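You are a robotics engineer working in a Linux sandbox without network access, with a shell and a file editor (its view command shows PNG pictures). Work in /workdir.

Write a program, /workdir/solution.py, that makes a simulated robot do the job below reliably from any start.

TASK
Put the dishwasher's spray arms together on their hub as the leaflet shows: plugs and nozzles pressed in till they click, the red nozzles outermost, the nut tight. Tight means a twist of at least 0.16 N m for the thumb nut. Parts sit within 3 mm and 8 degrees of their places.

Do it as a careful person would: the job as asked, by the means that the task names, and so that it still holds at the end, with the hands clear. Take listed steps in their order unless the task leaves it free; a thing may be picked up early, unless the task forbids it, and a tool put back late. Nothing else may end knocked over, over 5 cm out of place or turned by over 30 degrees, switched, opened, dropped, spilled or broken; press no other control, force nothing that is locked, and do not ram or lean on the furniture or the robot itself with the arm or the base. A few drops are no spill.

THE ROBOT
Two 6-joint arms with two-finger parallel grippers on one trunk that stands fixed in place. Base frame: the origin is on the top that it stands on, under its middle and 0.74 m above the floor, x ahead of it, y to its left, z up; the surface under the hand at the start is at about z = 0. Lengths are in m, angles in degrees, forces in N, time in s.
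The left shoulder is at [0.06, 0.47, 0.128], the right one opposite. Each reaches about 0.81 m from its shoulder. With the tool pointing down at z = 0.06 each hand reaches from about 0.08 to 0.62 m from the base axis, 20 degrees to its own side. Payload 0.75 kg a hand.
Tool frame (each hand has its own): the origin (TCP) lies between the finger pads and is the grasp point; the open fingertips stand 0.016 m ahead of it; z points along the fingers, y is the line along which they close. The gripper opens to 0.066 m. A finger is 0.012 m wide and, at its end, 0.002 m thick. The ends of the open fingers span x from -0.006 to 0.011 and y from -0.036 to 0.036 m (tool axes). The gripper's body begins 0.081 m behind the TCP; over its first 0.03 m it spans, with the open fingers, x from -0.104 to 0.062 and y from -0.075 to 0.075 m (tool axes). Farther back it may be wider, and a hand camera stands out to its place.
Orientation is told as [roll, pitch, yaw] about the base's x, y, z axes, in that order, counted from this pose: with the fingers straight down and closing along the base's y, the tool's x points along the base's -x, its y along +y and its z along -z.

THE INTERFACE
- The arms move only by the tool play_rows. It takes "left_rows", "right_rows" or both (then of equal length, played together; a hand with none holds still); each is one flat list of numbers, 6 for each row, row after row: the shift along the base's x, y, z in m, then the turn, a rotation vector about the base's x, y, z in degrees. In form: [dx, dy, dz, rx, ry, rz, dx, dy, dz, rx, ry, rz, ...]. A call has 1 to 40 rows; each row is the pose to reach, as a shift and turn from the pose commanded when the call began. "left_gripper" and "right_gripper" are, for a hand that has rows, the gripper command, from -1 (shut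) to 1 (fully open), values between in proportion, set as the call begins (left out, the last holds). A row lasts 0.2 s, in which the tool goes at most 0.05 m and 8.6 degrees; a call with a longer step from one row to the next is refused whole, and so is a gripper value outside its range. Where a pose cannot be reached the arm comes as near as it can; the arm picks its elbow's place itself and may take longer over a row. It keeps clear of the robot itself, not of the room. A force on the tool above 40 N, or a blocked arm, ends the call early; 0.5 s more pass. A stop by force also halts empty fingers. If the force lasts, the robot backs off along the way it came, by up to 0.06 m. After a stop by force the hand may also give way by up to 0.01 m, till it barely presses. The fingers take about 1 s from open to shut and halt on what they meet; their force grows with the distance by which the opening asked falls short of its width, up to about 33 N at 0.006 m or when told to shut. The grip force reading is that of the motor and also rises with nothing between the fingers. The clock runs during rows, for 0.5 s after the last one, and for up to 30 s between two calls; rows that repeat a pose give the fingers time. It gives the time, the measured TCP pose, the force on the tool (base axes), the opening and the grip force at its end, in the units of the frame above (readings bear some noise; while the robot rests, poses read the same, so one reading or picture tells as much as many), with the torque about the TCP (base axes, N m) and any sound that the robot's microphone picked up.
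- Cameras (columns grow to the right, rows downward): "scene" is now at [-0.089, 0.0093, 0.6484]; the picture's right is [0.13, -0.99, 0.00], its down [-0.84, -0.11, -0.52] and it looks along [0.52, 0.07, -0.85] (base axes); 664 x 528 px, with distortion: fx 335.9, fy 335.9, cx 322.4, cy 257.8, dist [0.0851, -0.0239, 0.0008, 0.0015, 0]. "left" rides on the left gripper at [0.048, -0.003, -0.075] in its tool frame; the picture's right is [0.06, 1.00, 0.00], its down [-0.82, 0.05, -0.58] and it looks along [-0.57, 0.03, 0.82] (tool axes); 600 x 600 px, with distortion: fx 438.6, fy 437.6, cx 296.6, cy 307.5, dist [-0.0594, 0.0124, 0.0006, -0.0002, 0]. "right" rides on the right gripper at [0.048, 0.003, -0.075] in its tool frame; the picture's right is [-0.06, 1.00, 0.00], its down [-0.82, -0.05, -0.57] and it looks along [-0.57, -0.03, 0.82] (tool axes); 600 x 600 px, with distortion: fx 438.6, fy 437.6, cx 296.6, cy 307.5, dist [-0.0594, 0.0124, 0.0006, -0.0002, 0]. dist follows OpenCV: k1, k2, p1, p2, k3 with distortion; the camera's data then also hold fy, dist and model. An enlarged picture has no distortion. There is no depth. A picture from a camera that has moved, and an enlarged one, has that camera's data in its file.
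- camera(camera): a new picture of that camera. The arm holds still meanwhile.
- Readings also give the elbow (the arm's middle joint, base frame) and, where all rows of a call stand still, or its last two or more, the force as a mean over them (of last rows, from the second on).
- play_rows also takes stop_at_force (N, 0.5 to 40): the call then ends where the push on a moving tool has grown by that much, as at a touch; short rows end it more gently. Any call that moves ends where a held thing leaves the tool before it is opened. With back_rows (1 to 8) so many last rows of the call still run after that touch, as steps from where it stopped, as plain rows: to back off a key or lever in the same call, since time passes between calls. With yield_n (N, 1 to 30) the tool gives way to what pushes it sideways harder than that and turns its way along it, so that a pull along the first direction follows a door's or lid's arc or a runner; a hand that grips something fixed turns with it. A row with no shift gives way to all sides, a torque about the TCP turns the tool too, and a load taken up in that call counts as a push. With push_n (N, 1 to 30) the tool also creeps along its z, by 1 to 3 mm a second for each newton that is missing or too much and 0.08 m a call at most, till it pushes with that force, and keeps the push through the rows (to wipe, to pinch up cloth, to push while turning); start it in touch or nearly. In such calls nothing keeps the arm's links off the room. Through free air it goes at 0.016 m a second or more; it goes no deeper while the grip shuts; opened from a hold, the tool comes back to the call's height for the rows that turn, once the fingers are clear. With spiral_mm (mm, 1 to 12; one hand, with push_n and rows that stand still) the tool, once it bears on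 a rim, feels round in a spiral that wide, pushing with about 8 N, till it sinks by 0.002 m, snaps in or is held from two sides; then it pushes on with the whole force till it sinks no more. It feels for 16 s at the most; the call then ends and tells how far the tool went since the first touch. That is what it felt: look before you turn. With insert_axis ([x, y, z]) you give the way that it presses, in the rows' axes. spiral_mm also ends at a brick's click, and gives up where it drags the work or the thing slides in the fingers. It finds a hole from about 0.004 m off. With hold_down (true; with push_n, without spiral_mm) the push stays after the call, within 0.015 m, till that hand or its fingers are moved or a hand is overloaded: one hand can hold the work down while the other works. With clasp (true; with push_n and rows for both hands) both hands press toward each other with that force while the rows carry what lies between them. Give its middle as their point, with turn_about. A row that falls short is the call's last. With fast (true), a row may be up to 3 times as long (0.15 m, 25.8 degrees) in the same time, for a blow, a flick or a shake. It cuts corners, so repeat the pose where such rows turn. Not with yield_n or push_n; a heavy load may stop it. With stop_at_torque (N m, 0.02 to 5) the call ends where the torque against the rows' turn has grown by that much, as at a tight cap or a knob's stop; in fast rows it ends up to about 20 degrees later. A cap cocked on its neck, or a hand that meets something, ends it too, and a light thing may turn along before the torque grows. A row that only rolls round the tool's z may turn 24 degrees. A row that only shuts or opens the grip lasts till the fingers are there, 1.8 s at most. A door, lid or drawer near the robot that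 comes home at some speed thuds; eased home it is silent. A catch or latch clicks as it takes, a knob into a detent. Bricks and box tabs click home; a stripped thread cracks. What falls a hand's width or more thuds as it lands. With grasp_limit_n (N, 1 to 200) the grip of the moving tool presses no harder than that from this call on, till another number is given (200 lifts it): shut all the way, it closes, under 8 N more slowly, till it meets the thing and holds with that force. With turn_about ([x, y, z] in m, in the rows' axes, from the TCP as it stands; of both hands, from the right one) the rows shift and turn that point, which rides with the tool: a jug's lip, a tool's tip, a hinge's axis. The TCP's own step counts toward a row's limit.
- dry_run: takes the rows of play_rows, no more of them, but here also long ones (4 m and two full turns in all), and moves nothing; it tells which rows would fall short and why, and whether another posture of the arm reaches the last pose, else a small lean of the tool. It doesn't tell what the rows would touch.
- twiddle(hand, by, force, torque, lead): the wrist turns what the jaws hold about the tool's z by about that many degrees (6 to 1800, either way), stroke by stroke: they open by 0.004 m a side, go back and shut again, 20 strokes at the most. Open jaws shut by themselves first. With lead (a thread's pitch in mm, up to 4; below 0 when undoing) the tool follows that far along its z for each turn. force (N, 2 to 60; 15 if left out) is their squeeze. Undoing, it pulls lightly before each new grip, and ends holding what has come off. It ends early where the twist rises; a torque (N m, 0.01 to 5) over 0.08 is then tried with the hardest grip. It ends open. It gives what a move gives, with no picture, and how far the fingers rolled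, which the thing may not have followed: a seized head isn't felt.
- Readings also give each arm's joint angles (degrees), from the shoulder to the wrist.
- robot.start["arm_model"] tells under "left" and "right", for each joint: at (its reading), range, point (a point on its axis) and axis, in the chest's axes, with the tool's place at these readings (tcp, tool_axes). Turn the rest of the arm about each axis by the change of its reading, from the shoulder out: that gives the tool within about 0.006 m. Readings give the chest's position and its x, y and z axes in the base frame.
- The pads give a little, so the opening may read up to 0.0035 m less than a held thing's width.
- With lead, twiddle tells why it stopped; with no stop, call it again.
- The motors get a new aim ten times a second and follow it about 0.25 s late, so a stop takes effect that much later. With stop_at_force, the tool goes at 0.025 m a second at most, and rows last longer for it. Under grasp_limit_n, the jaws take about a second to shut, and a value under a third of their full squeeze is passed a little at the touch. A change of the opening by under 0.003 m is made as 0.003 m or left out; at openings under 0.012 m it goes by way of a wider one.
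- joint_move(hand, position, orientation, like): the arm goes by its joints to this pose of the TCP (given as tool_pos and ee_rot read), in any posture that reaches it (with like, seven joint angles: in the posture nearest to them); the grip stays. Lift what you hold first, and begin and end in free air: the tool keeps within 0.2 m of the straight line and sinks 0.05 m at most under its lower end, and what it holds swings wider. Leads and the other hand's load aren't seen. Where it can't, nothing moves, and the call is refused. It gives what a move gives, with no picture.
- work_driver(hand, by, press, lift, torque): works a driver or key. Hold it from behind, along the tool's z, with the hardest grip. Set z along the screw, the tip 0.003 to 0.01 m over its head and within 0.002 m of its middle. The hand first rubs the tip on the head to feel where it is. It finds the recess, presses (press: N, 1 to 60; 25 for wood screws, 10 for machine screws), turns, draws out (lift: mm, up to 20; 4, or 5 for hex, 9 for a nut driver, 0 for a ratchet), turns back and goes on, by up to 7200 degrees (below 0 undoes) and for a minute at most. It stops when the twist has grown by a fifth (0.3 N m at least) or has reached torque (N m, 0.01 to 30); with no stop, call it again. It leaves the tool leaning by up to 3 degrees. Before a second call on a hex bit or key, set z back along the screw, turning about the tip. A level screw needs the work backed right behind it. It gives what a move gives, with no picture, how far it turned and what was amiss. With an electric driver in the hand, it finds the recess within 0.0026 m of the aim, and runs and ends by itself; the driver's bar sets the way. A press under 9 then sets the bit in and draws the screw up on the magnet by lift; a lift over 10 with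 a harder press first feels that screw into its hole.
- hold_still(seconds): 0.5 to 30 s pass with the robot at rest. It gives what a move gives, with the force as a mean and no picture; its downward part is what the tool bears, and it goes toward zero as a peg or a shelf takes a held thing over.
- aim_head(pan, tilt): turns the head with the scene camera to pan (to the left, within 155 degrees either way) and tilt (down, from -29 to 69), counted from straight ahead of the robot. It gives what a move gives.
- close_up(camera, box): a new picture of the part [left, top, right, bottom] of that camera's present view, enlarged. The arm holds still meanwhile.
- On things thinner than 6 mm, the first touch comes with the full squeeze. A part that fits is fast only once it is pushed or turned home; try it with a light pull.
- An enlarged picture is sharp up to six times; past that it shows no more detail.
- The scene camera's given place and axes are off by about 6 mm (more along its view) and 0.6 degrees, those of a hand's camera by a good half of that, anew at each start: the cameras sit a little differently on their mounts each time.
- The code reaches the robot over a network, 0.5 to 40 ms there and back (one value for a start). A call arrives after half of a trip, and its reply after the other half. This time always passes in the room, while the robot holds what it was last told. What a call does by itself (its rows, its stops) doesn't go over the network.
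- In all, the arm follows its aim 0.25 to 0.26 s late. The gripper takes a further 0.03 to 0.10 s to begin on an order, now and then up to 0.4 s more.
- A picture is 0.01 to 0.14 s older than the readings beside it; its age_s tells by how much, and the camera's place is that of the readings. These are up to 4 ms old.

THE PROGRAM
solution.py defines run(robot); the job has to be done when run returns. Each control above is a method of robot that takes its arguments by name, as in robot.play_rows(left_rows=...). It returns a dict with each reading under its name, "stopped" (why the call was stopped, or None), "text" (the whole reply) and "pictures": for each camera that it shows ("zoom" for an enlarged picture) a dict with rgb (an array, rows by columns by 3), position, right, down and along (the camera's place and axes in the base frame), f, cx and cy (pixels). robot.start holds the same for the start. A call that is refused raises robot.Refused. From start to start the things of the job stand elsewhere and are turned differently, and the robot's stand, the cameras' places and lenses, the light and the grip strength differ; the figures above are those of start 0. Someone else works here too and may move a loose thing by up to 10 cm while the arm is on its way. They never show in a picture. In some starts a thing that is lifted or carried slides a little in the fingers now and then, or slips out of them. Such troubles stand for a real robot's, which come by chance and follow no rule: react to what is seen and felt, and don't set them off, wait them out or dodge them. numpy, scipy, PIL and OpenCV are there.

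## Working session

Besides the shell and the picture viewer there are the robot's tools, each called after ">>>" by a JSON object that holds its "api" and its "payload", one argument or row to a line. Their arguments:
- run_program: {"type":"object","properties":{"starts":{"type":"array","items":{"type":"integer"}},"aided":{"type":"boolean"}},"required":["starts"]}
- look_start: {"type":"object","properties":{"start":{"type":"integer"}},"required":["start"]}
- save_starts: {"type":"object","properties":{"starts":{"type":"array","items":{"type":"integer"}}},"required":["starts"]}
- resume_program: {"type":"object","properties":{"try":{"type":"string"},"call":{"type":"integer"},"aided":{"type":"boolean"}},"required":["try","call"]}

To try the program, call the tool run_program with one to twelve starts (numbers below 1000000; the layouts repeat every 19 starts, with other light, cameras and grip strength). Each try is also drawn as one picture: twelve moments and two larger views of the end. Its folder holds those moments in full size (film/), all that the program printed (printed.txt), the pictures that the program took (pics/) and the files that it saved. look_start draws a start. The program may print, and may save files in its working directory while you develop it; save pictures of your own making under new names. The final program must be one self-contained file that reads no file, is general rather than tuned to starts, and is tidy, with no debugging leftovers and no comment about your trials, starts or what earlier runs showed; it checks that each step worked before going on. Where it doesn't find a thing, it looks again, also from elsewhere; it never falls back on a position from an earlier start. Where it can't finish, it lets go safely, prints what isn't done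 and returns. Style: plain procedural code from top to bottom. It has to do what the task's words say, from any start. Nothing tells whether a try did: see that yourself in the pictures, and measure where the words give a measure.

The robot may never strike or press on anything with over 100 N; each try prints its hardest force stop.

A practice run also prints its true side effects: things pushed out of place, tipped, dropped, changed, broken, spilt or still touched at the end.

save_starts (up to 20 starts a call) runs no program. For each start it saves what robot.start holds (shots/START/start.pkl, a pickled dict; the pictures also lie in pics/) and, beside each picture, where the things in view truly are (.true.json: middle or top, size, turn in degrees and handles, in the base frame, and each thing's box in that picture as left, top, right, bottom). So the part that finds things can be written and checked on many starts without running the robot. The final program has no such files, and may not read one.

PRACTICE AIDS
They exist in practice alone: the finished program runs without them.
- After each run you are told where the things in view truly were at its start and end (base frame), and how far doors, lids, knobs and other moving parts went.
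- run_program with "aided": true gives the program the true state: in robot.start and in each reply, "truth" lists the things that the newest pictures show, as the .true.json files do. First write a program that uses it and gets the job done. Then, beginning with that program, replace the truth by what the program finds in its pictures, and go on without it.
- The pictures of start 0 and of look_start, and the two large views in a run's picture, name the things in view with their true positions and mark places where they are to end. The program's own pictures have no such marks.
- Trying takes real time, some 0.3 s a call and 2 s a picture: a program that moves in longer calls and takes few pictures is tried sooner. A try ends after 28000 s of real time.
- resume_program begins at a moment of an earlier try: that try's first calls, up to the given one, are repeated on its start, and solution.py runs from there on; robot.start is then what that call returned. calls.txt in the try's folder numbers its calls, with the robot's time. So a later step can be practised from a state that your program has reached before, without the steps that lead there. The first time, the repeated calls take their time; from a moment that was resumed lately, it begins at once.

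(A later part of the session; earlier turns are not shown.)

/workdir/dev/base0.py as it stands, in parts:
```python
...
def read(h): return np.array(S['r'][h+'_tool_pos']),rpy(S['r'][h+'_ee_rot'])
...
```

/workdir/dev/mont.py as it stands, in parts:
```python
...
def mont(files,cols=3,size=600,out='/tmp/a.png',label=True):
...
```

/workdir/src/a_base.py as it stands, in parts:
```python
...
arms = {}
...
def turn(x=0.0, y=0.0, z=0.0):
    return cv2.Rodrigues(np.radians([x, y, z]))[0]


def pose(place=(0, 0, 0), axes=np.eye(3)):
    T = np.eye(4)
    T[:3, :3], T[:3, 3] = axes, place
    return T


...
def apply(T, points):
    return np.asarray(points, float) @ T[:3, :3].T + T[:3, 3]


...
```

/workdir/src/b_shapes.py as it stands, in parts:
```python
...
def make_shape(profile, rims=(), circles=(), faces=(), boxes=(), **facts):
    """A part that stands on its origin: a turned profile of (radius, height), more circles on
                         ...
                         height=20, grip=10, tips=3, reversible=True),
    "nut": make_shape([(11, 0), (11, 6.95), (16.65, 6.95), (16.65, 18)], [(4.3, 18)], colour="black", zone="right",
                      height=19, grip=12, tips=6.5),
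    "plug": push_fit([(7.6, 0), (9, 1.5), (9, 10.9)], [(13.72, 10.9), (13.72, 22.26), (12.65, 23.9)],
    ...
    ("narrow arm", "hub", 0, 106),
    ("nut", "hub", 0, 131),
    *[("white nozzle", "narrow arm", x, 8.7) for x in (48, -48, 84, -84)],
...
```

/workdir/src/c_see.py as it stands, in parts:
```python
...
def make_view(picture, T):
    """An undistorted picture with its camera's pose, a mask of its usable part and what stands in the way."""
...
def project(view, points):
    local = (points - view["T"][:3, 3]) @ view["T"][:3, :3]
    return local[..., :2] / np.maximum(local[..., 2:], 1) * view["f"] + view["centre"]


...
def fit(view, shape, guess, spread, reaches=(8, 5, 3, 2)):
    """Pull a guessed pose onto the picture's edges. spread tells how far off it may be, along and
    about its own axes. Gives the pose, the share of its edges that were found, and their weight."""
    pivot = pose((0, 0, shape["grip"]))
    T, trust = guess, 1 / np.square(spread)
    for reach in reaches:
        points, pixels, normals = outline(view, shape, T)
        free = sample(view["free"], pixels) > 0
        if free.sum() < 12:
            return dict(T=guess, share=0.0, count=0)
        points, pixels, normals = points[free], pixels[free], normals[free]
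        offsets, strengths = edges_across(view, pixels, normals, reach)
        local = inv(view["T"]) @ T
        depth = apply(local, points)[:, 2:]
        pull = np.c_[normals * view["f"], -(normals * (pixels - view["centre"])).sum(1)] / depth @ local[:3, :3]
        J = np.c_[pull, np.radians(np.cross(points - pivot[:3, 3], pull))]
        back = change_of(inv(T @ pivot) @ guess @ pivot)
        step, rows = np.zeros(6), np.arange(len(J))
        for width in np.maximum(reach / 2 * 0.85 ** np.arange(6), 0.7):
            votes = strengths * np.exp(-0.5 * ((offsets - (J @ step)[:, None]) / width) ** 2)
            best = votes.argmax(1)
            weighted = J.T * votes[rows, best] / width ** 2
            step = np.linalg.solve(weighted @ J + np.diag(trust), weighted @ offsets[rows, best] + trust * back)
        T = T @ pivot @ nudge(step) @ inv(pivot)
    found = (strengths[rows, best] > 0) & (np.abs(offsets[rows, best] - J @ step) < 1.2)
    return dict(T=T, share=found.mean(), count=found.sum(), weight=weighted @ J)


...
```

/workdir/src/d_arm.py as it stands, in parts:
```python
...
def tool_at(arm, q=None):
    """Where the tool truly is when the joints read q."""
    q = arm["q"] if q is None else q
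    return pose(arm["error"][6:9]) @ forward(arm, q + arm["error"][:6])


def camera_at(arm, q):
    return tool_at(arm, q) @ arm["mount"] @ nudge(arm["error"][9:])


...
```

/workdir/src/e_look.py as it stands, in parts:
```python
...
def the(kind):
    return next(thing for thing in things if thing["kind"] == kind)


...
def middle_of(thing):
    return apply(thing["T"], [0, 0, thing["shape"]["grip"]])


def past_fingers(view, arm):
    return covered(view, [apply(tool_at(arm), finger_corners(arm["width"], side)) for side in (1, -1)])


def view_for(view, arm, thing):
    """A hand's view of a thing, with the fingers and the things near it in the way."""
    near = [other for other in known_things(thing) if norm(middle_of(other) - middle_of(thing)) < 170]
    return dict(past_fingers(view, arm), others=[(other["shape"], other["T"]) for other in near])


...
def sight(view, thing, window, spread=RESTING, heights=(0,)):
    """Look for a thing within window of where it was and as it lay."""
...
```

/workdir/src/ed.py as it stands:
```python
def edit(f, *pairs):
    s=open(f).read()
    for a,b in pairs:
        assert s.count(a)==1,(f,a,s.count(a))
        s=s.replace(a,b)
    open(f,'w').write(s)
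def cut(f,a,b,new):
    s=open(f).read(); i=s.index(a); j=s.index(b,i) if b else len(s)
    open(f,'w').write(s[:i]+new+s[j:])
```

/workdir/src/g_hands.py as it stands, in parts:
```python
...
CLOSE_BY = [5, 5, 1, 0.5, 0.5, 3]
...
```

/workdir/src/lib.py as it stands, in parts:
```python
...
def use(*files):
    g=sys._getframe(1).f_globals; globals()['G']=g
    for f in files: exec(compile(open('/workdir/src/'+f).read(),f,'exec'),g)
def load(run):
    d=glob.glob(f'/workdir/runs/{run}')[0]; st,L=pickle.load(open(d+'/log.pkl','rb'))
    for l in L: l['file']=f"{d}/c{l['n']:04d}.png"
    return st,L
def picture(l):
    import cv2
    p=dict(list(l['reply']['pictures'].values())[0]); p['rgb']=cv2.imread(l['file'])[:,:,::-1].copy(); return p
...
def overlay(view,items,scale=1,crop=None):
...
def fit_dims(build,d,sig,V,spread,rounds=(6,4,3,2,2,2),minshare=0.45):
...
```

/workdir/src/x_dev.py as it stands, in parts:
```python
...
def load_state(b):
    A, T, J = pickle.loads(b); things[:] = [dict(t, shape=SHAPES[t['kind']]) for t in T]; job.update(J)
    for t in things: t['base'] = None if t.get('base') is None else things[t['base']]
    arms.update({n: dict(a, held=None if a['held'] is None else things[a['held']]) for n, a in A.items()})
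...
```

View /tmp/a.png

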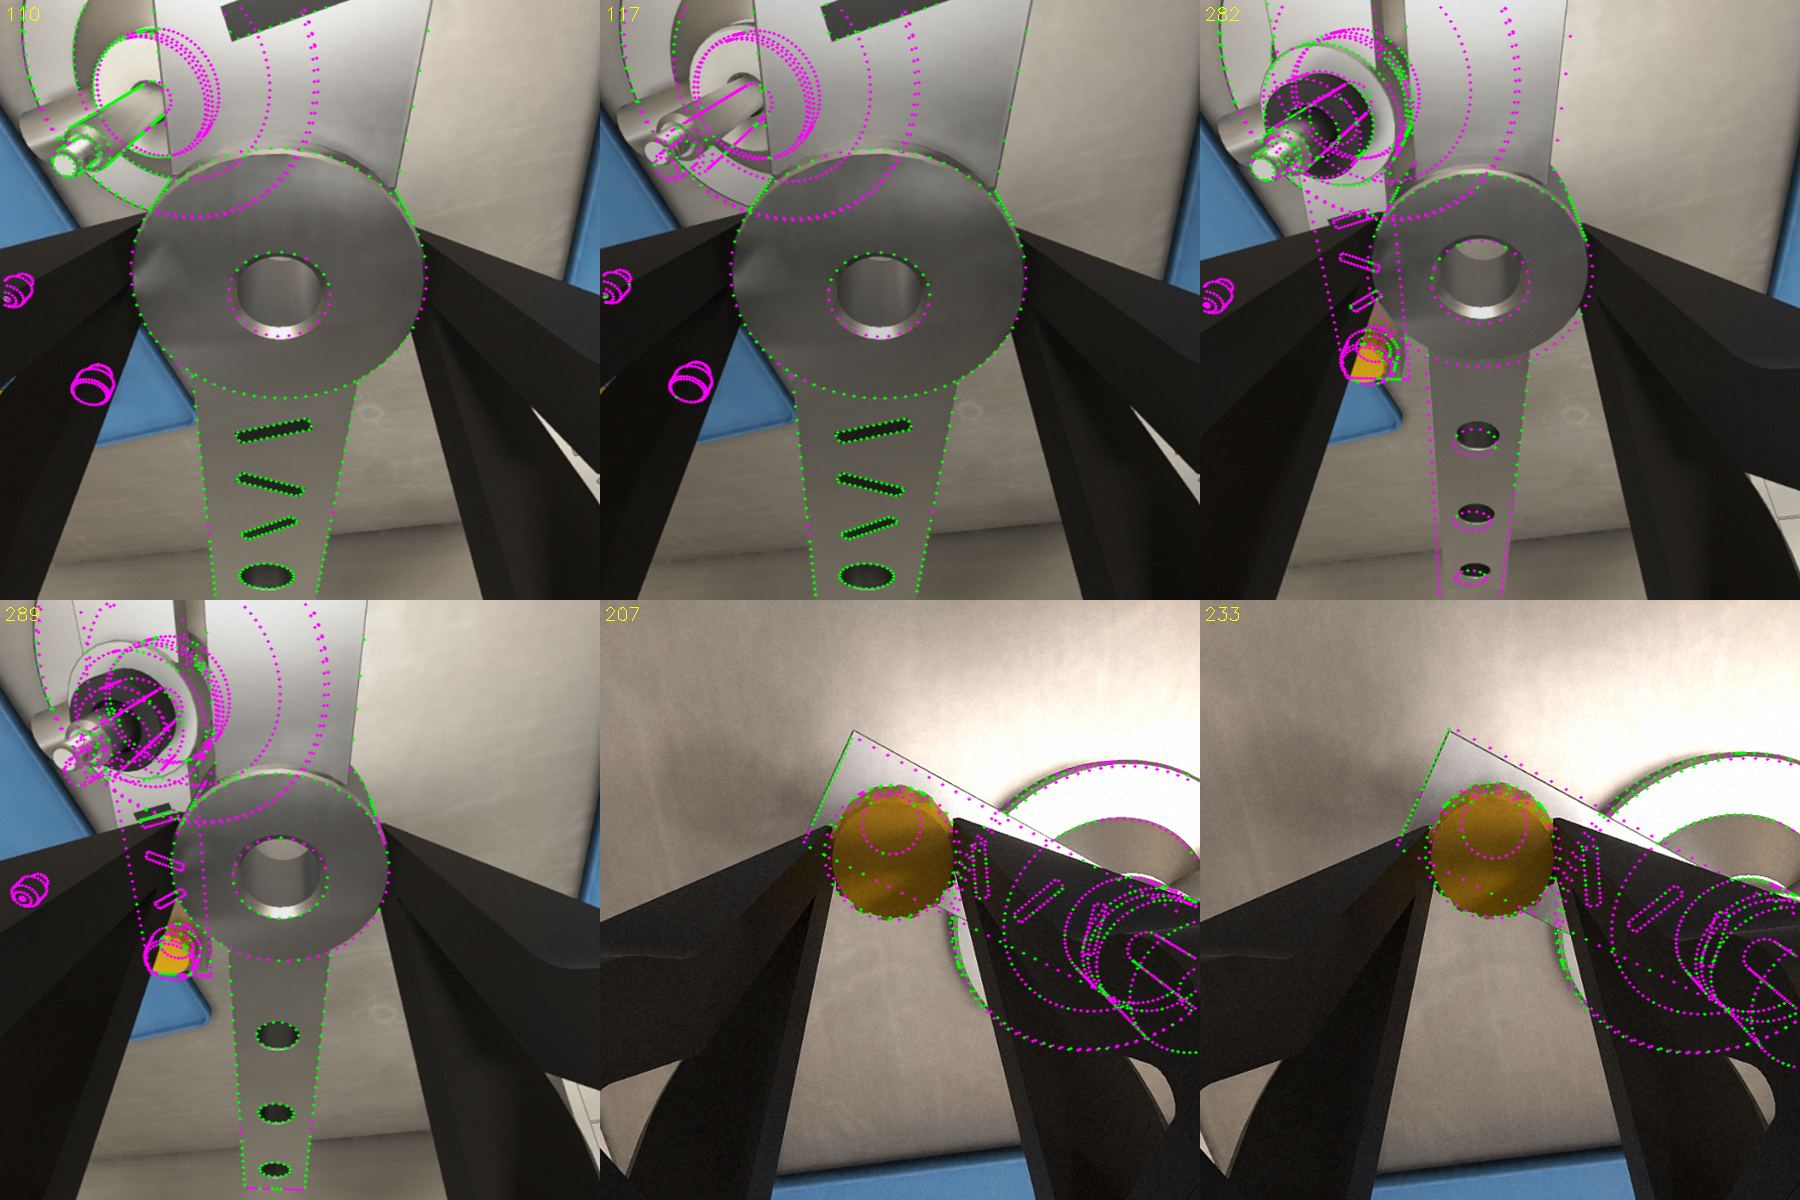

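```bash
cd /workdir; cat > src/hubfit.py <<'E'
import sys; sys.path.insert(0,'/workdir/src')
from lib import *
use('a_base.py','b_shapes.py','c_see.py','d_arm.py','e_look.py','f_plan.py','g_hands.py','h_job.py','x_dev.py')
ims=[]
for a in sys.argv[1:]:
    if 'start' in a: st,L=load(a); P=[l for l in L if l['state']]; continue
    l=[l for l in P if l['n']>=int(a)][0]; load_state(l['state']); p=picture(l); c=l['kw']['camera']
    arm=arms[c]; v=make_view(p,camera_at(arm,arm['q'])); t=the('hub')
    if arm['held']: arm['held']['T']=tool_at(arm)@arm['hold']
    v=view_for(v,arm,t); m=sight(v,t,15,CLOSE_BY); print(a,m['share'],m['count'],apply(m['T'],[0,0,145])-apply(t['T'],[0,0,145]))
    u=project(v,apply(m['T'],[0,0,110]))
    for items in ([],[(t['shape'],m['T'])]):
        im=overlay(v,items,3); ims.append(cv2.getRectSubPix(im,(600,600),tuple(map(float,u*3))))
mont(ims,4,450)
E
python3 src/hubfit.py 023_start0 110 117 282 289 023_start9 409 441
```

```text
110 0.5223214285714286 234 [-0.03  0.41  0.46]
117 0.4859154929577465 207 [-3.72 -2.61 -0.42]
282 0.5285714285714286 148 [0.26 0.25 0.19]
289 0.4163568773234201 112 [-4.08 -1.8  -1.43]
409 0.4805194805194805 111 [-0.39 -0.05  0.26]
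441 0.531578947368421 101 [3.69 0.14 1.05]
```

View /tmp/a.png

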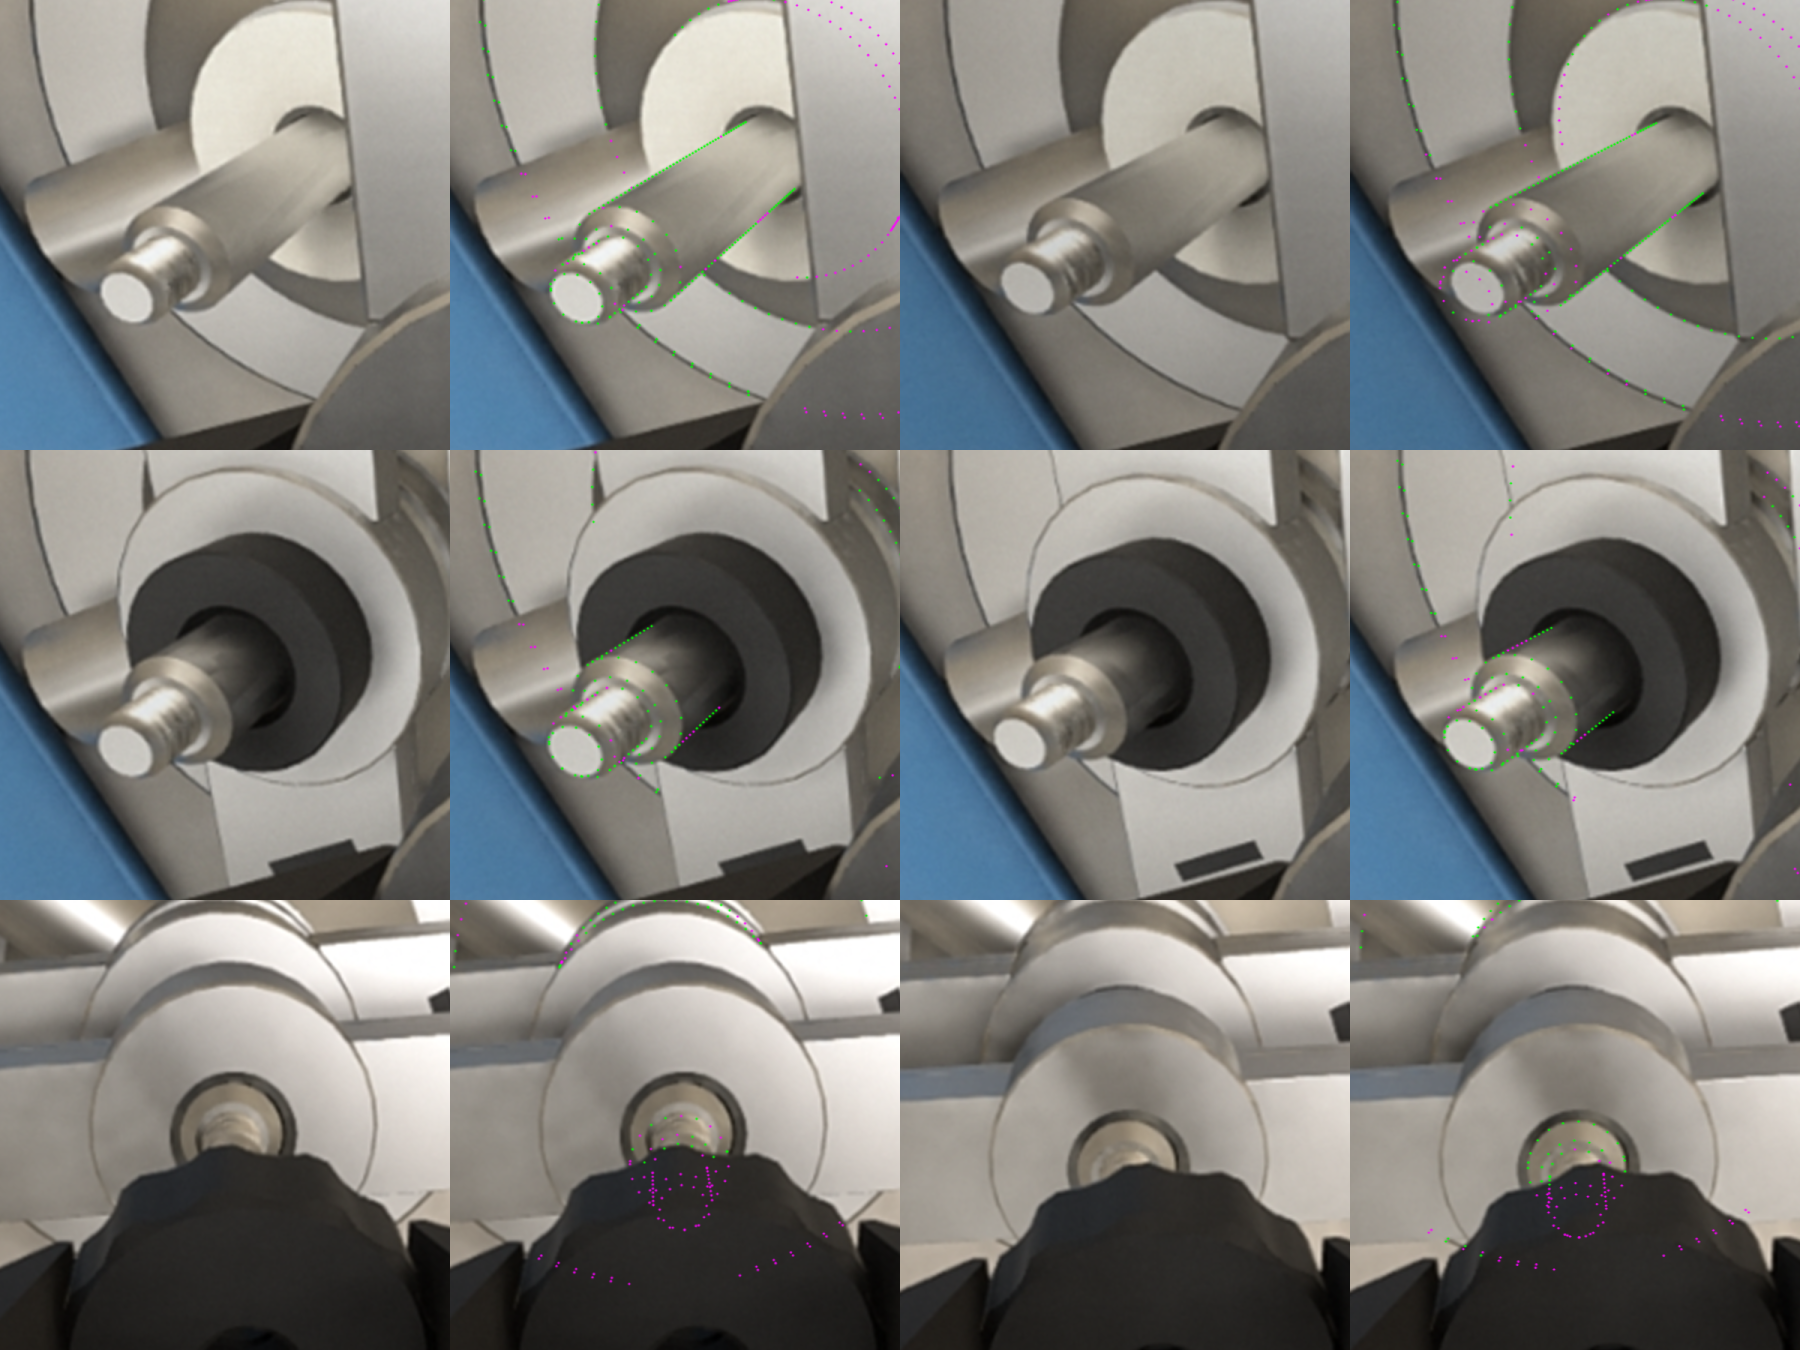

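```bash
cd /workdir; for s in 0 4 9 13 14 18; do echo start $s; grep -E "over seat|inspect plug|grip plug|snap" runs/023_start$s/printed.txt | cut -c1-130 | sed 's/  */ /g; s/np.float64//' | head -14; done
```

```text
start 0
 grip plug right 0.49 ((11.999999999999972), array([-41.11, 29.2 , 86.53, 0.58, 54.41, 1.75]))
 over seat [-0.25 -0.23 1.7 ] [-0.51 -0.24 1.32]
 inspect plug [ 0.01 -0.22 2.1 -0.27 -0.93 -0. ] 0.75 85
 [192] ['heard: snap']
 inspect plug [ 0.2 -0.42 0.71 -0.35 -1.21 0. ] 0.75 86
 grip plug right 1.59 ((11.999999999999972), array([-33.21, 37.89, 71.44, 0.61, 84.76, -5.61]))
 over seat [-0.06 0.21 3.3 ] [ 1.91 -0.91 1.97]
 inspect plug [ 0.18 -0.23 1.83 -1.55 -0.87 0. ] 0.74 82
 [230] ['heard: snap']
 inspect plug [ 0. -0.88 1.14 -1.32 -0.26 -0. ] 0.78 86
start 4
 grip plug right 0.65 ((11.999999999999972), array([-30.11, 21.56, 99.22, 1.04, 47.5 , -2.93]))
 over seat [-0.45 -0.68 3.65] [-0.09 -0.8 3.8 ]
 inspect plug [-0.01 -0.19 1.57 -0.11 0.02 0. ] 0.68 76
 [147] ['heard: snap']
 inspect plug [ 0.12 -0.03 0.13 0.4 -0.02 0. ] 0.69 76
 grip plug right 0.59 ((11.999999999999972), array([-19.38, 16.59, 107.24, -2.14, 44.71, 9.85]))
 over seat [-0.66 0.12 3.58] [-0.4 -0.33 2.79]
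 inspect plug [-0.04 -0.64 1.78 -0.5 0.05 -0. ] 0.77 85
 [183] ['heard: snap']
 inspect plug [-0.19 -0.37 0.27 -0.63 0.06 -0. ] 0.74 81
 over seat [-3.85 -1.45 12.22] [ 1.08 0.93 12.65]
 over seat [-0.15 -4.47 14.56] [ 0.39 0.07 14.87]
start 9
 grip plug right 0.67 ((11.999999999999972), array([-28.26, 27.39, 89.38, -4.61, 73.87, -0.4 ]))
 over seat [ 0.12 -0.71 5.43] [ 0.93 -0.5 3.21]
 inspect plug [-0.16 -0.01 1.61 -0.32 0.12 -0. ] 0.77 86
 [179] ['heard: snap']
 inspect plug [-0.04 -0. 0.65 0.19 -0.96 0. ] 0.73 81
 grip plug right 0.54 ((11.999999999999972), array([-36.61, 19.73, 101.88, -6.97, 45.14, 7.65]))
 over seat [-0.73 0.05 2.22] [-1.66 -0.57 -1.15]
 inspect plug [-0.14 -0.39 1.98 0.36 0.08 0. ] 0.74 81
 [216] ['heard: snap']
 inspect plug [ 0.24 -0.44 0.54 -0.88 -1.26 -0. ] 0.68 76
 over seat [-0.03 -0.36 12.85] [-0.47 -0.11 12.71]
start 13
 grip plug right 0.7 ((11.999999999999972), array([-39.98, 40.71, 66.64, 1.7 , 85.09, 4.69]))
 over seat [ 3.14 3.28 -0.51] [ 2.2 1.89 -2.66]
 inspect plug [-0.75 0.12 2.39 0.38 0.78 -0. ] 0.73 81
 [160] ['heard: snap']
 inspect plug [ 0. -0.32 1.41 0.09 -0.82 0. ] 0.73 80
 grip plug right 0.42 ((11.999999999999972), array([-30.19, 19.25, 103.52, 0.26, 45.72, -0.19]))
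 over seat [-0.56 0.44 2.14] [-0.52 -0.25 -1.51]
 inspect plug [-0.06 -0.73 1.56 -1.03 -0.63 -0. ] 0.77 86
 [197] ['heard: snap']
 inspect plug [ 0.02 -0.4 0.49 -0.96 -0.74 -0. ] 0.81 90
 over seat [0.96 0.69 5.84] [1.21 0.74 5.79]
start 14
 grip plug right 0.55 ((11.999999999999972), array([-23.6 , 14.34, 110.93, 0.76, 43.69, 4.91]))
 over seat [-0.16 -0.08 3.5 ] [-0.66 -0.2 3.97]
 inspect plug [-0.25 -0.2 1.87 0.22 0.03 -0. ] 0.71 78
 [185] ['heard: snap']
 inspect plug [-0.41 0.22 0.84 0.85 0.36 -0. ] 0.76 84
 grip plug right 0.7 ((11.999999999999972), array([-13.81, 24.45, 94.93, 3.12, 73.47, -1.77]))
 grip plug right 0.64 ((11.999999999999972), array([-27.67, 6.11, 123.33, 3.41, 63.41, -0.84]))
 grip plug right 0.64 ((11.999999999999972), array([-27.79, 6.42, 122.89, 3.38, 63.53, -0.94]))
 over seat [-0.31 -0.28 0.72] [-0.75 -0.36 -1.07]
 inspect plug [-0.27 -0.35 2.15 -1.19 -1.13 0. ] 0.68 76
 [304] ['heard: snap']
 inspect plug [ 0.04 -0.27 0.86 -0.18 -1.08 -0. ] 0.72 80
 over seat [-5.67 -0.61 5.51] [-0.45 0.22 7.33]
start 18
 grip plug right 0.71 ((11.999999999999972), array([-36.8 , 22.77, 97.47, 3.45, 44.25, -7.58]))
 over seat [-0.16 -0.15 1.93] [-0.45 -0.58 -0.17]
 inspect plug [ 0.08 -0.22 1.38 0.03 -0.43 0. ] 0.75 83
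 [149] ['heard: snap']
 inspect plug [ 0.24 -0.02 0.06 0.39 -0.59 0. ] 0.76 84
 grip plug right 0.81 ((11.999999999999972), array([-27. , 16.65, 107.35, 0.69, 40.41, 3.8 ]))
 over seat [-0.21 -0.09 2.05] [-0.41 -0.33 1.72]
 inspect plug [ 0.24 -0.74 1.34 -1.28 -0.69 0. ] 0.77 86
 [188] ['heard: snap']
 inspect plug [ 0.1 -0.45 0.36 -1.16 -0.65 -0. ] 0.8 89
 over seat [-3.31 1.94 13.85] [-0.97 -0.01 15.61]
 over seat [ 2.07 1.39 11.03] [ 1.7 0.16 12.96]
```

```bash
cd /workdir; cat > src/t15.py <<'E'
import sys; sys.path.insert(0,'/workdir/src')
from lib import *
use('a_base.py','b_shapes.py','c_see.py','d_arm.py','e_look.py','f_plan.py','g_hands.py','h_job.py','x_dev.py')
def lobed(r,b,z):
    a=np.linspace(0,2*np.pi,96,endpoint=False); rr=r+b*np.cos(12*a); return np.c_[rr*np.cos(a),rr*np.sin(a),a*0+z]
def build(d):
    s=make_shape([(11,0),(11,6.9),(14,7),(14,18)],[(d[5],d[6])],faces=[lobed(d[0],d[1],d[2]),lobed(d[3],d[1],d[4])],grip=12)
    n=len(s['points']); keep=np.hypot(*s['points'][:,:2].T); keep=(abs(keep-14)>0.01)&(abs(keep-11)>0.01)
    s['points'],s['tangents']=s['points'][keep],s['tangents'][keep]; s['cones']=[]; s['hide']=1
    return s
_o=outline
def outline(view,shape,T):
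    if 'hide' not in shape: return _o(view,shape,T)
    P,U,N=_o(view,shape,T); eye=apply(inv(T),view['T'][:3,3]); r=np.hypot(*P[:,:2].T)
    ok=(P[:,2]>12)|((P[:,:2]*(eye[:2]-P[:,:2])).sum(1)/r>6)
    return P[ok],U[ok],N[ok]
V=[]
for run,ns in (('023_start13',(252,254)),('023_start18',(247,249)),('023_start4',(242,244)),('023_start9',(273,277)),('023_start14',(357,361))):
    st,L=load(run); P=[l for l in L if l['state']]
    for n in ns:
        l=[l for l in P if l['n']>=n][0]; load_state(l['state']); arm=arms[l['kw']['camera']]; v=past_fingers(make_view(picture(l),camera_at(arm,arm['q'])),arm); t=the('nut')
        T=sight(v,t,10,CLOSE_BY)['T']; sh=build([16.4,.5,18,16.4,7.5,4.3,18.3])
        m=max((fit(v,sh,T@pose(axes=turn(z=a)),[3,3,1,.5,.5,8]) for a in range(0,30,5)),key=lambda m:m['share']); print(run,l['n'],m['share'],m['T'][:3,3]); V.append((v,m['T']))
d,V=fit_dims(build,[16.4,.5,18,16.4,7.5,4.3,18.3],[1,.5,.3,1,1,1,1],V,[3,3,0.3,.4,.4,8],rounds=(4,3,2,2,2))
print([T[2,3].round(1) for v,T in V])
mont([overlay(v,[(build(d),T)],3,1.3) for v,T in V[:6]],3,500)
E
python3 src/t15.py
```

```text
023_start13 252 0.9577464788732394 [ 467.74 -323.76    7.4 ]
023_start13 254 0.9645390070921985 [ 467.78 -323.51    7.04]
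023_start18 247 0.9577464788732394 [ 468.89 -354.9     6.2 ]
023_start18 249 0.9859154929577465 [ 468.65 -355.07    6.16]
023_start4 242 0.9712230215827338 [ 468.49 -402.97    4.98]
023_start4 244 0.9857142857142858 [ 468.71 -403.07    4.54]
023_start9 275 0.9640287769784173 [ 430.68 -343.55    4.82]
023_start9 277 0.9787234042553191 [ 430.24 -343.01    4.44]
023_start14 359 0.9928571428571429 [ 446.6  -454.81    6.4 ]
023_start14 361 0.9858156028368794 [ 446.68 -454.92    5.8 ]
[16.41  0.47 18.06 16.33  7.26  4.41 18.02] share 0.97
[16.42  0.47 18.06 16.34  7.34  4.39 18.07] share 0.98
[16.42  0.47 18.04 16.36  7.4   4.39 18.06] share 0.98
[16.42  0.47 18.04 16.36  7.41  4.39 18.05] share 0.98
[16.42  0.47 18.04 16.36  7.41  4.39 18.05] share 0.98
sd [0.04 0.01 0.26 0.06 0.35 0.03 0.27]
[np.float64(7.4), np.float64(7.0), np.float64(6.2), np.float64(6.2), np.float64(5.0), np.float64(4.5), np.float64(4.8), np.float64(4.4), np.float64(6.4), np.float64(5.8)]
```

View /tmp/a.png

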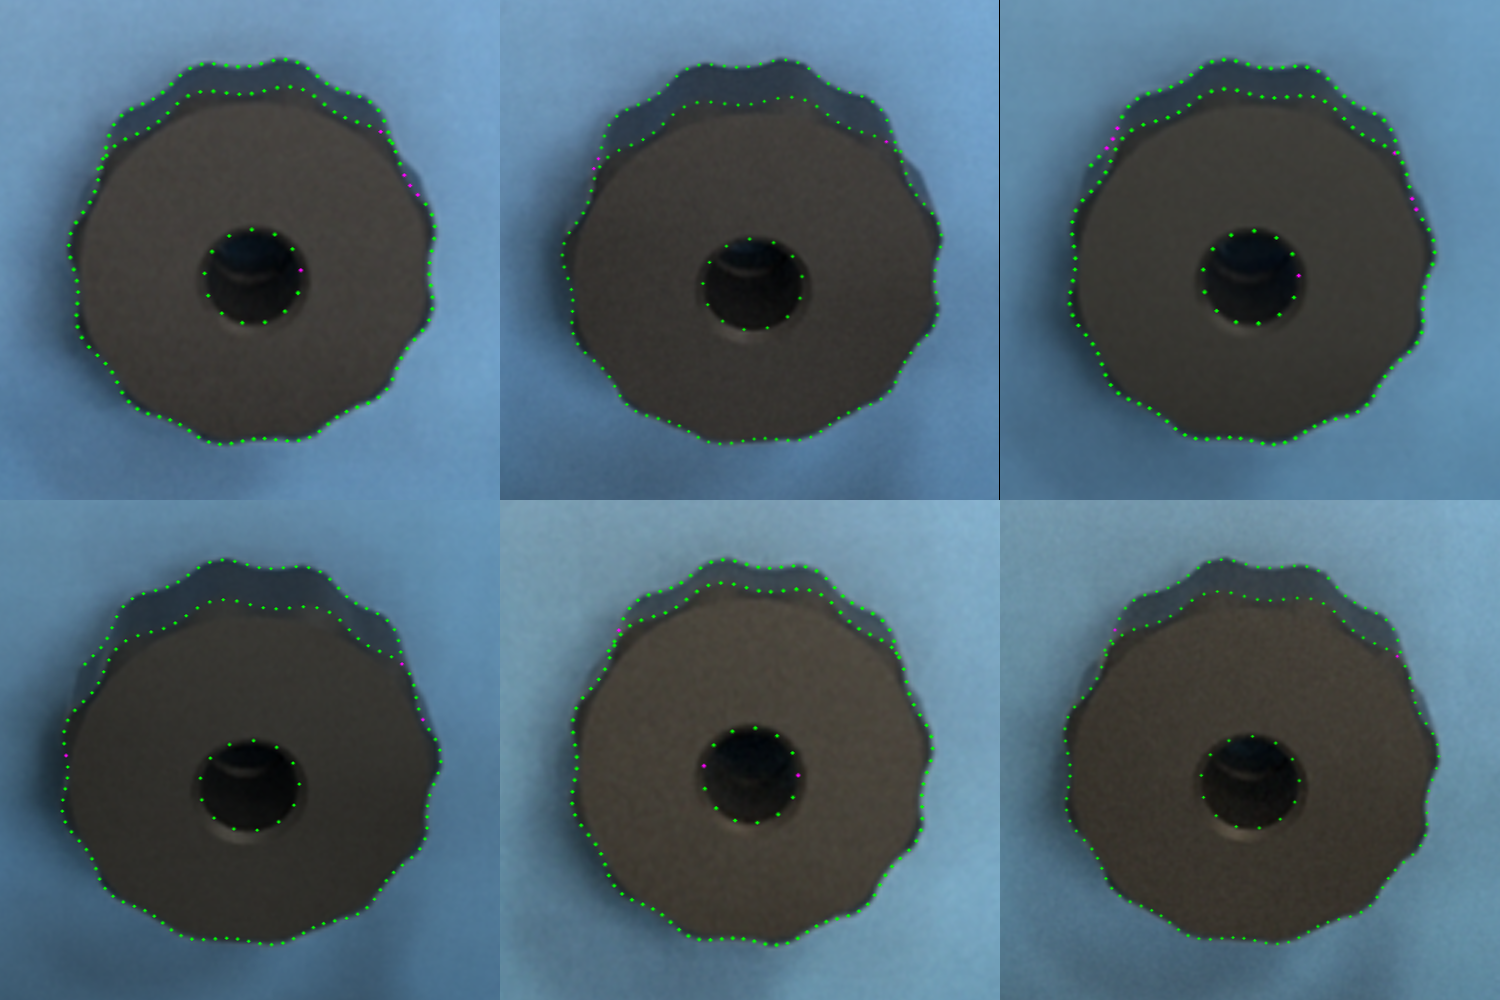

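```bash
cd /workdir/src; python3 - <<'E'
from ed import *
edit('b_shapes.py',
('''    "nut": make_shape([(11, 0), (11, 6.95), (16.65, 6.95), (16.65, 18)], [(4.3, 18)], colour="black", zone="right",
                      height=19, grip=12, tips=6.5),''','''    "nut": make_shape([(11, 0), (11, 7.4), (16.4, 7.4), (16.4, 18.05)], [(4.4, 18.05)], colour="black", zone="right",
                      height=19, grip=12, tips=6.5, ripple=0.47),'''),
('''("nut", "hub", 0, 131),''','''("nut", "narrow arm", 0, 25),'''))
edit('c_see.py',
('''    T, trust = guess, 1 / np.square(spread)
    for reach in reaches:
''','''    T, trust = guess, 1 / np.square(spread)
    ripple = min(shape.get("ripple", 0) * view["f"][0] / norm((guess - view["T"])[:3, 3]), 4)
    for reach in np.add(reaches, round(ripple)):
'''),
('np.arange(6), 0.7):','np.arange(6), 0.7 + ripple):'),
('- J @ step) < 1.2)','- J @ step) < 1.2 + ripple)'))
edit('e_look.py',
('if norm(middle_of(other) - middle_of(thing)) < 170]','if norm((middle_of(other) - middle_of(thing))[:2]) < 170]'))
E
cat > t16.py <<'E'
exec(open('/workdir/src/t15.py').read().split('V=[]')[0])
sh=build([16.42,.47,18.04,16.36,7.41,4.39,18.05])
for run,a,b in (('023_start13',250,280),('023_start18',245,280),('023_start4',240,300),('023_start9',273,320),('023_start14',357,385)):
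    st,L=load(run)
    for l in [l for l in L if l['state'] and a<=l['n']<=b and l['kw']['camera']=='right']:
        load_state(l['state']); arm=arms['right']; t=the('nut')
        if arm['held']: t['T']=tool_at(arm)@arm['hold']
        v=view_for(make_view(picture(l),camera_at(arm,arm['q'])),arm,t)
        r=fit(v,t['shape'],t['T'],[3,3,3,1,1,2],(12,8,5,3,2))
        m=max((fit(v,sh,r['T']@pose(axes=turn(z=a)),[3,3,3,1,1,8]) for a in range(0,30,5)),key=lambda m:m['share'])
        print(run,l['n'],bool(arm['held']),round(r['share'],2),r['count'],round(m['share'],2),'rough-lobed',(r['T']-m['T'])[:3,3],'in tool',(inv(tool_at(arm))@r['T'])[:3,3])
E
python3 t16.py
```

```text
023_start13 252 False 0.99 97 0.97 rough-lobed [-0.3  -0.01  0.42] in tool [-0.08  0.42 79.07]
023_start13 254 False 0.94 92 0.98 rough-lobed [-0.05  0.24  0.08] in tool [ 1.27 -0.02 45.21]
023_start13 260 True 0.97 66 0.87 rough-lobed [ 0.08  0.12 -0.02] in tool [ 0.87 -0.01 22.34]
023_start13 262 True 0.96 67 0.88 rough-lobed [ 0.19  0.44 -0.35] in tool [ 0.54 -0.01 22.65]
023_start13 265 True 0.96 67 0.9 rough-lobed [ 0.15  0.33 -0.26] in tool [ 0.67  0.01 22.52]
023_start13 270 True 0.96 67 0.9 rough-lobed [ 0.08  0.29 -0.2 ] in tool [ 0.75  0.05 22.47]
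023_start13 273 True 0.94 64 0.85 rough-lobed [-0.1   0.05 -0.02] in tool [ 1.19  0.05 22.38]
023_start13 279 False 0.88 86 0.87 rough-lobed [ 0.12 -0.42  0.29] in tool [ 1.07 -0.42 22.55]
023_start18 247 False 0.98 96 0.97 rough-lobed [-0.18 -0.16  0.36] in tool [-0.1  -1.17 80.1 ]
023_start18 249 False 0.99 97 0.99 rough-lobed [-0.02 -0.06  0.14] in tool [ 1.02  0.13 44.3 ]
023_start18 256 True 0.93 62 0.84 rough-lobed [0.1  0.01 0.03] in tool [ 0.99  0.05 22.65]
023_start18 258 True 0.87 58 0.82 rough-lobed [ 0.12  0.05 -0.02] in tool [ 1.03  0.01 22.63]
023_start18 261 True 0.9 60 0.85 rough-lobed [ 0.15  0.22 -0.19] in tool [ 0.92  0.11 22.76]
023_start18 264 True 0.9 60 0.84 rough-lobed [ 0.06 -0.03  0.08] in tool [ 1.11  0.05 22.55]
023_start18 266 True 0.91 61 0.87 rough-lobed [0.06 0.02 0.04] in tool [ 1.09  0.07 22.56]
023_start18 270 True 0.94 63 0.86 rough-lobed [ 0.04 -0.04  0.13] in tool [ 1.11  0.05 22.51]
023_start18 273 True 0.88 59 0.82 rough-lobed [ 0.16  0.19 -0.16] in tool [ 0.89  0.05 22.76]
023_start18 279 False 0.89 87 0.89 rough-lobed [0.33 0.2  0.72] in tool [ 2.02 -0.68 22.42]
023_start4 242 False 0.98 95 0.99 rough-lobed [ 0.07 -0.09 -0.03] in tool [ 0.93  2.21 84.23]
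023_start4 244 False 0.98 95 0.99 rough-lobed [ 0.04 -0.11  0.1 ] in tool [ 2.27  1.61 45.59]
023_start4 253 True 0.93 62 0.85 rough-lobed [ 0.13  0.13 -0.06] in tool [-0.38  0.15 20.83]
023_start4 255 True 0.96 64 0.82 rough-lobed [0.07 0.05 0.06] in tool [-0.27  0.18 20.69]
023_start4 259 True 0.89 59 0.89 rough-lobed [-0.4  -0.5   0.44] in tool [ 0.48  0.36 20.25]
023_start4 266 True 0.9 62 0.82 rough-lobed [ 0.21  0.49 -0.2 ] in tool [ 0.04  0.14 24.25]
023_start4 268 True 0.91 61 0.84 rough-lobed [ 0.01 -0.03  0.08] in tool [ 0.72  0.05 23.85]
023_start4 273 True 0.9 60 0.84 rough-lobed [ 0.26  0.29 -0.23] in tool [ 0.28 -0.08 24.26]
023_start4 276 True 0.93 62 0.84 rough-lobed [ 0.31  0.3  -0.29] in tool [ 0.28 -0.1  24.27]
023_start4 280 True 0.9 60 0.87 rough-lobed [ 0.27  0.3  -0.28] in tool [ 0.26 -0.07 24.29]
023_start4 285 True 0.9 60 0.85 rough-lobed [ 0.08  0.05 -0.01] in tool [ 0.63  0.01 23.93]
023_start4 289 True 0.91 61 0.84 rough-lobed [ 0.19  0.26 -0.18] in tool [ 0.38  0.01 24.16]
023_start4 297 True 0.93 67 0.87 rough-lobed [ 0.94  0.35 -0.77] in tool [ 0.42 -0.17 27.41]
023_start9 275 False 0.98 94 0.97 rough-lobed [-0.12 -0.14  0.36] in tool [ 4.11 -0.14 81.3 ]
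023_start9 277 False 1.0 97 0.99 rough-lobed [-0.02  0.01  0.13] in tool [ 0.65  0.4  45.84]
023_start9 283 True 0.92 61 0.84 rough-lobed [0.01 0.13 0.05] in tool [-0.26  0.16 21.86]
023_start9 285 True 0.91 61 0.86 rough-lobed [ 0.16  0.17 -0.07] in tool [-0.38  0.01 21.96]
023_start9 289 True 0.91 60 0.84 rough-lobed [-0.02  0.04  0.1 ] in tool [-0.11  0.14 21.76]
023_start9 293 True 0.91 61 0.84 rough-lobed [ 0.15  0.12 -0.01] in tool [-0.28  0.02 21.87]
023_start9 299 True 0.89 59 0.86 rough-lobed [-0.04  0.08  0.06] in tool [-0.15  0.17 21.8 ]
023_start9 305 True 0.91 61 0.86 rough-lobed [ 0.19  0.25 -0.15] in tool [-0.46  0.02 22.03]
023_start9 307 True 0.91 61 0.86 rough-lobed [ 0.26  0.3  -0.21] in tool [-0.55  0.01 22.09]
023_start9 318 True 0.89 59 0.84 rough-lobed [-0.11 -0.05  0.21] in tool [-0.07  0.15 21.73]
023_start9 320 True 0.89 59 0.83 rough-lobed [-0.09 -0.13  0.21] in tool [ 0.07  0.08 21.67]
023_start14 359 False 0.98 95 0.99 rough-lobed [-0.11  0.19  0.28] in tool [ 1.52 -0.65 80.08]
023_start14 361 False 1.0 97 1.0 rough-lobed [-0.06  0.19  0.19] in tool [-0.74 -0.28 45.81]
023_start14 367 True 0.96 67 0.88 rough-lobed [ 0.1   0.1  -0.03] in tool [ 0.45 -0.04 22.22]
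023_start14 369 True 1.0 67 0.91 rough-lobed [-0.14 -0.75  0.42] in tool [ 1.36 -0.08 21.66]
023_start14 372 True 1.0 67 0.87 rough-lobed [ 0.01 -0.57  0.29] in tool [ 1.17 -0.16 21.81]
023_start14 375 True 0.96 68 0.86 rough-lobed [ 0.14  0.07 -0.07] in tool [ 0.44 -0.07 22.23]
023_start14 378 True 0.93 66 0.89 rough-lobed [-0.05 -0.06  0.17] in tool [ 0.61 -0.04 22.12]
023_start14 384 False 0.93 90 0.87 rough-lobed [-0.06 -0.12  0.29] in tool [ 0.59 -0.09 21.76]
```

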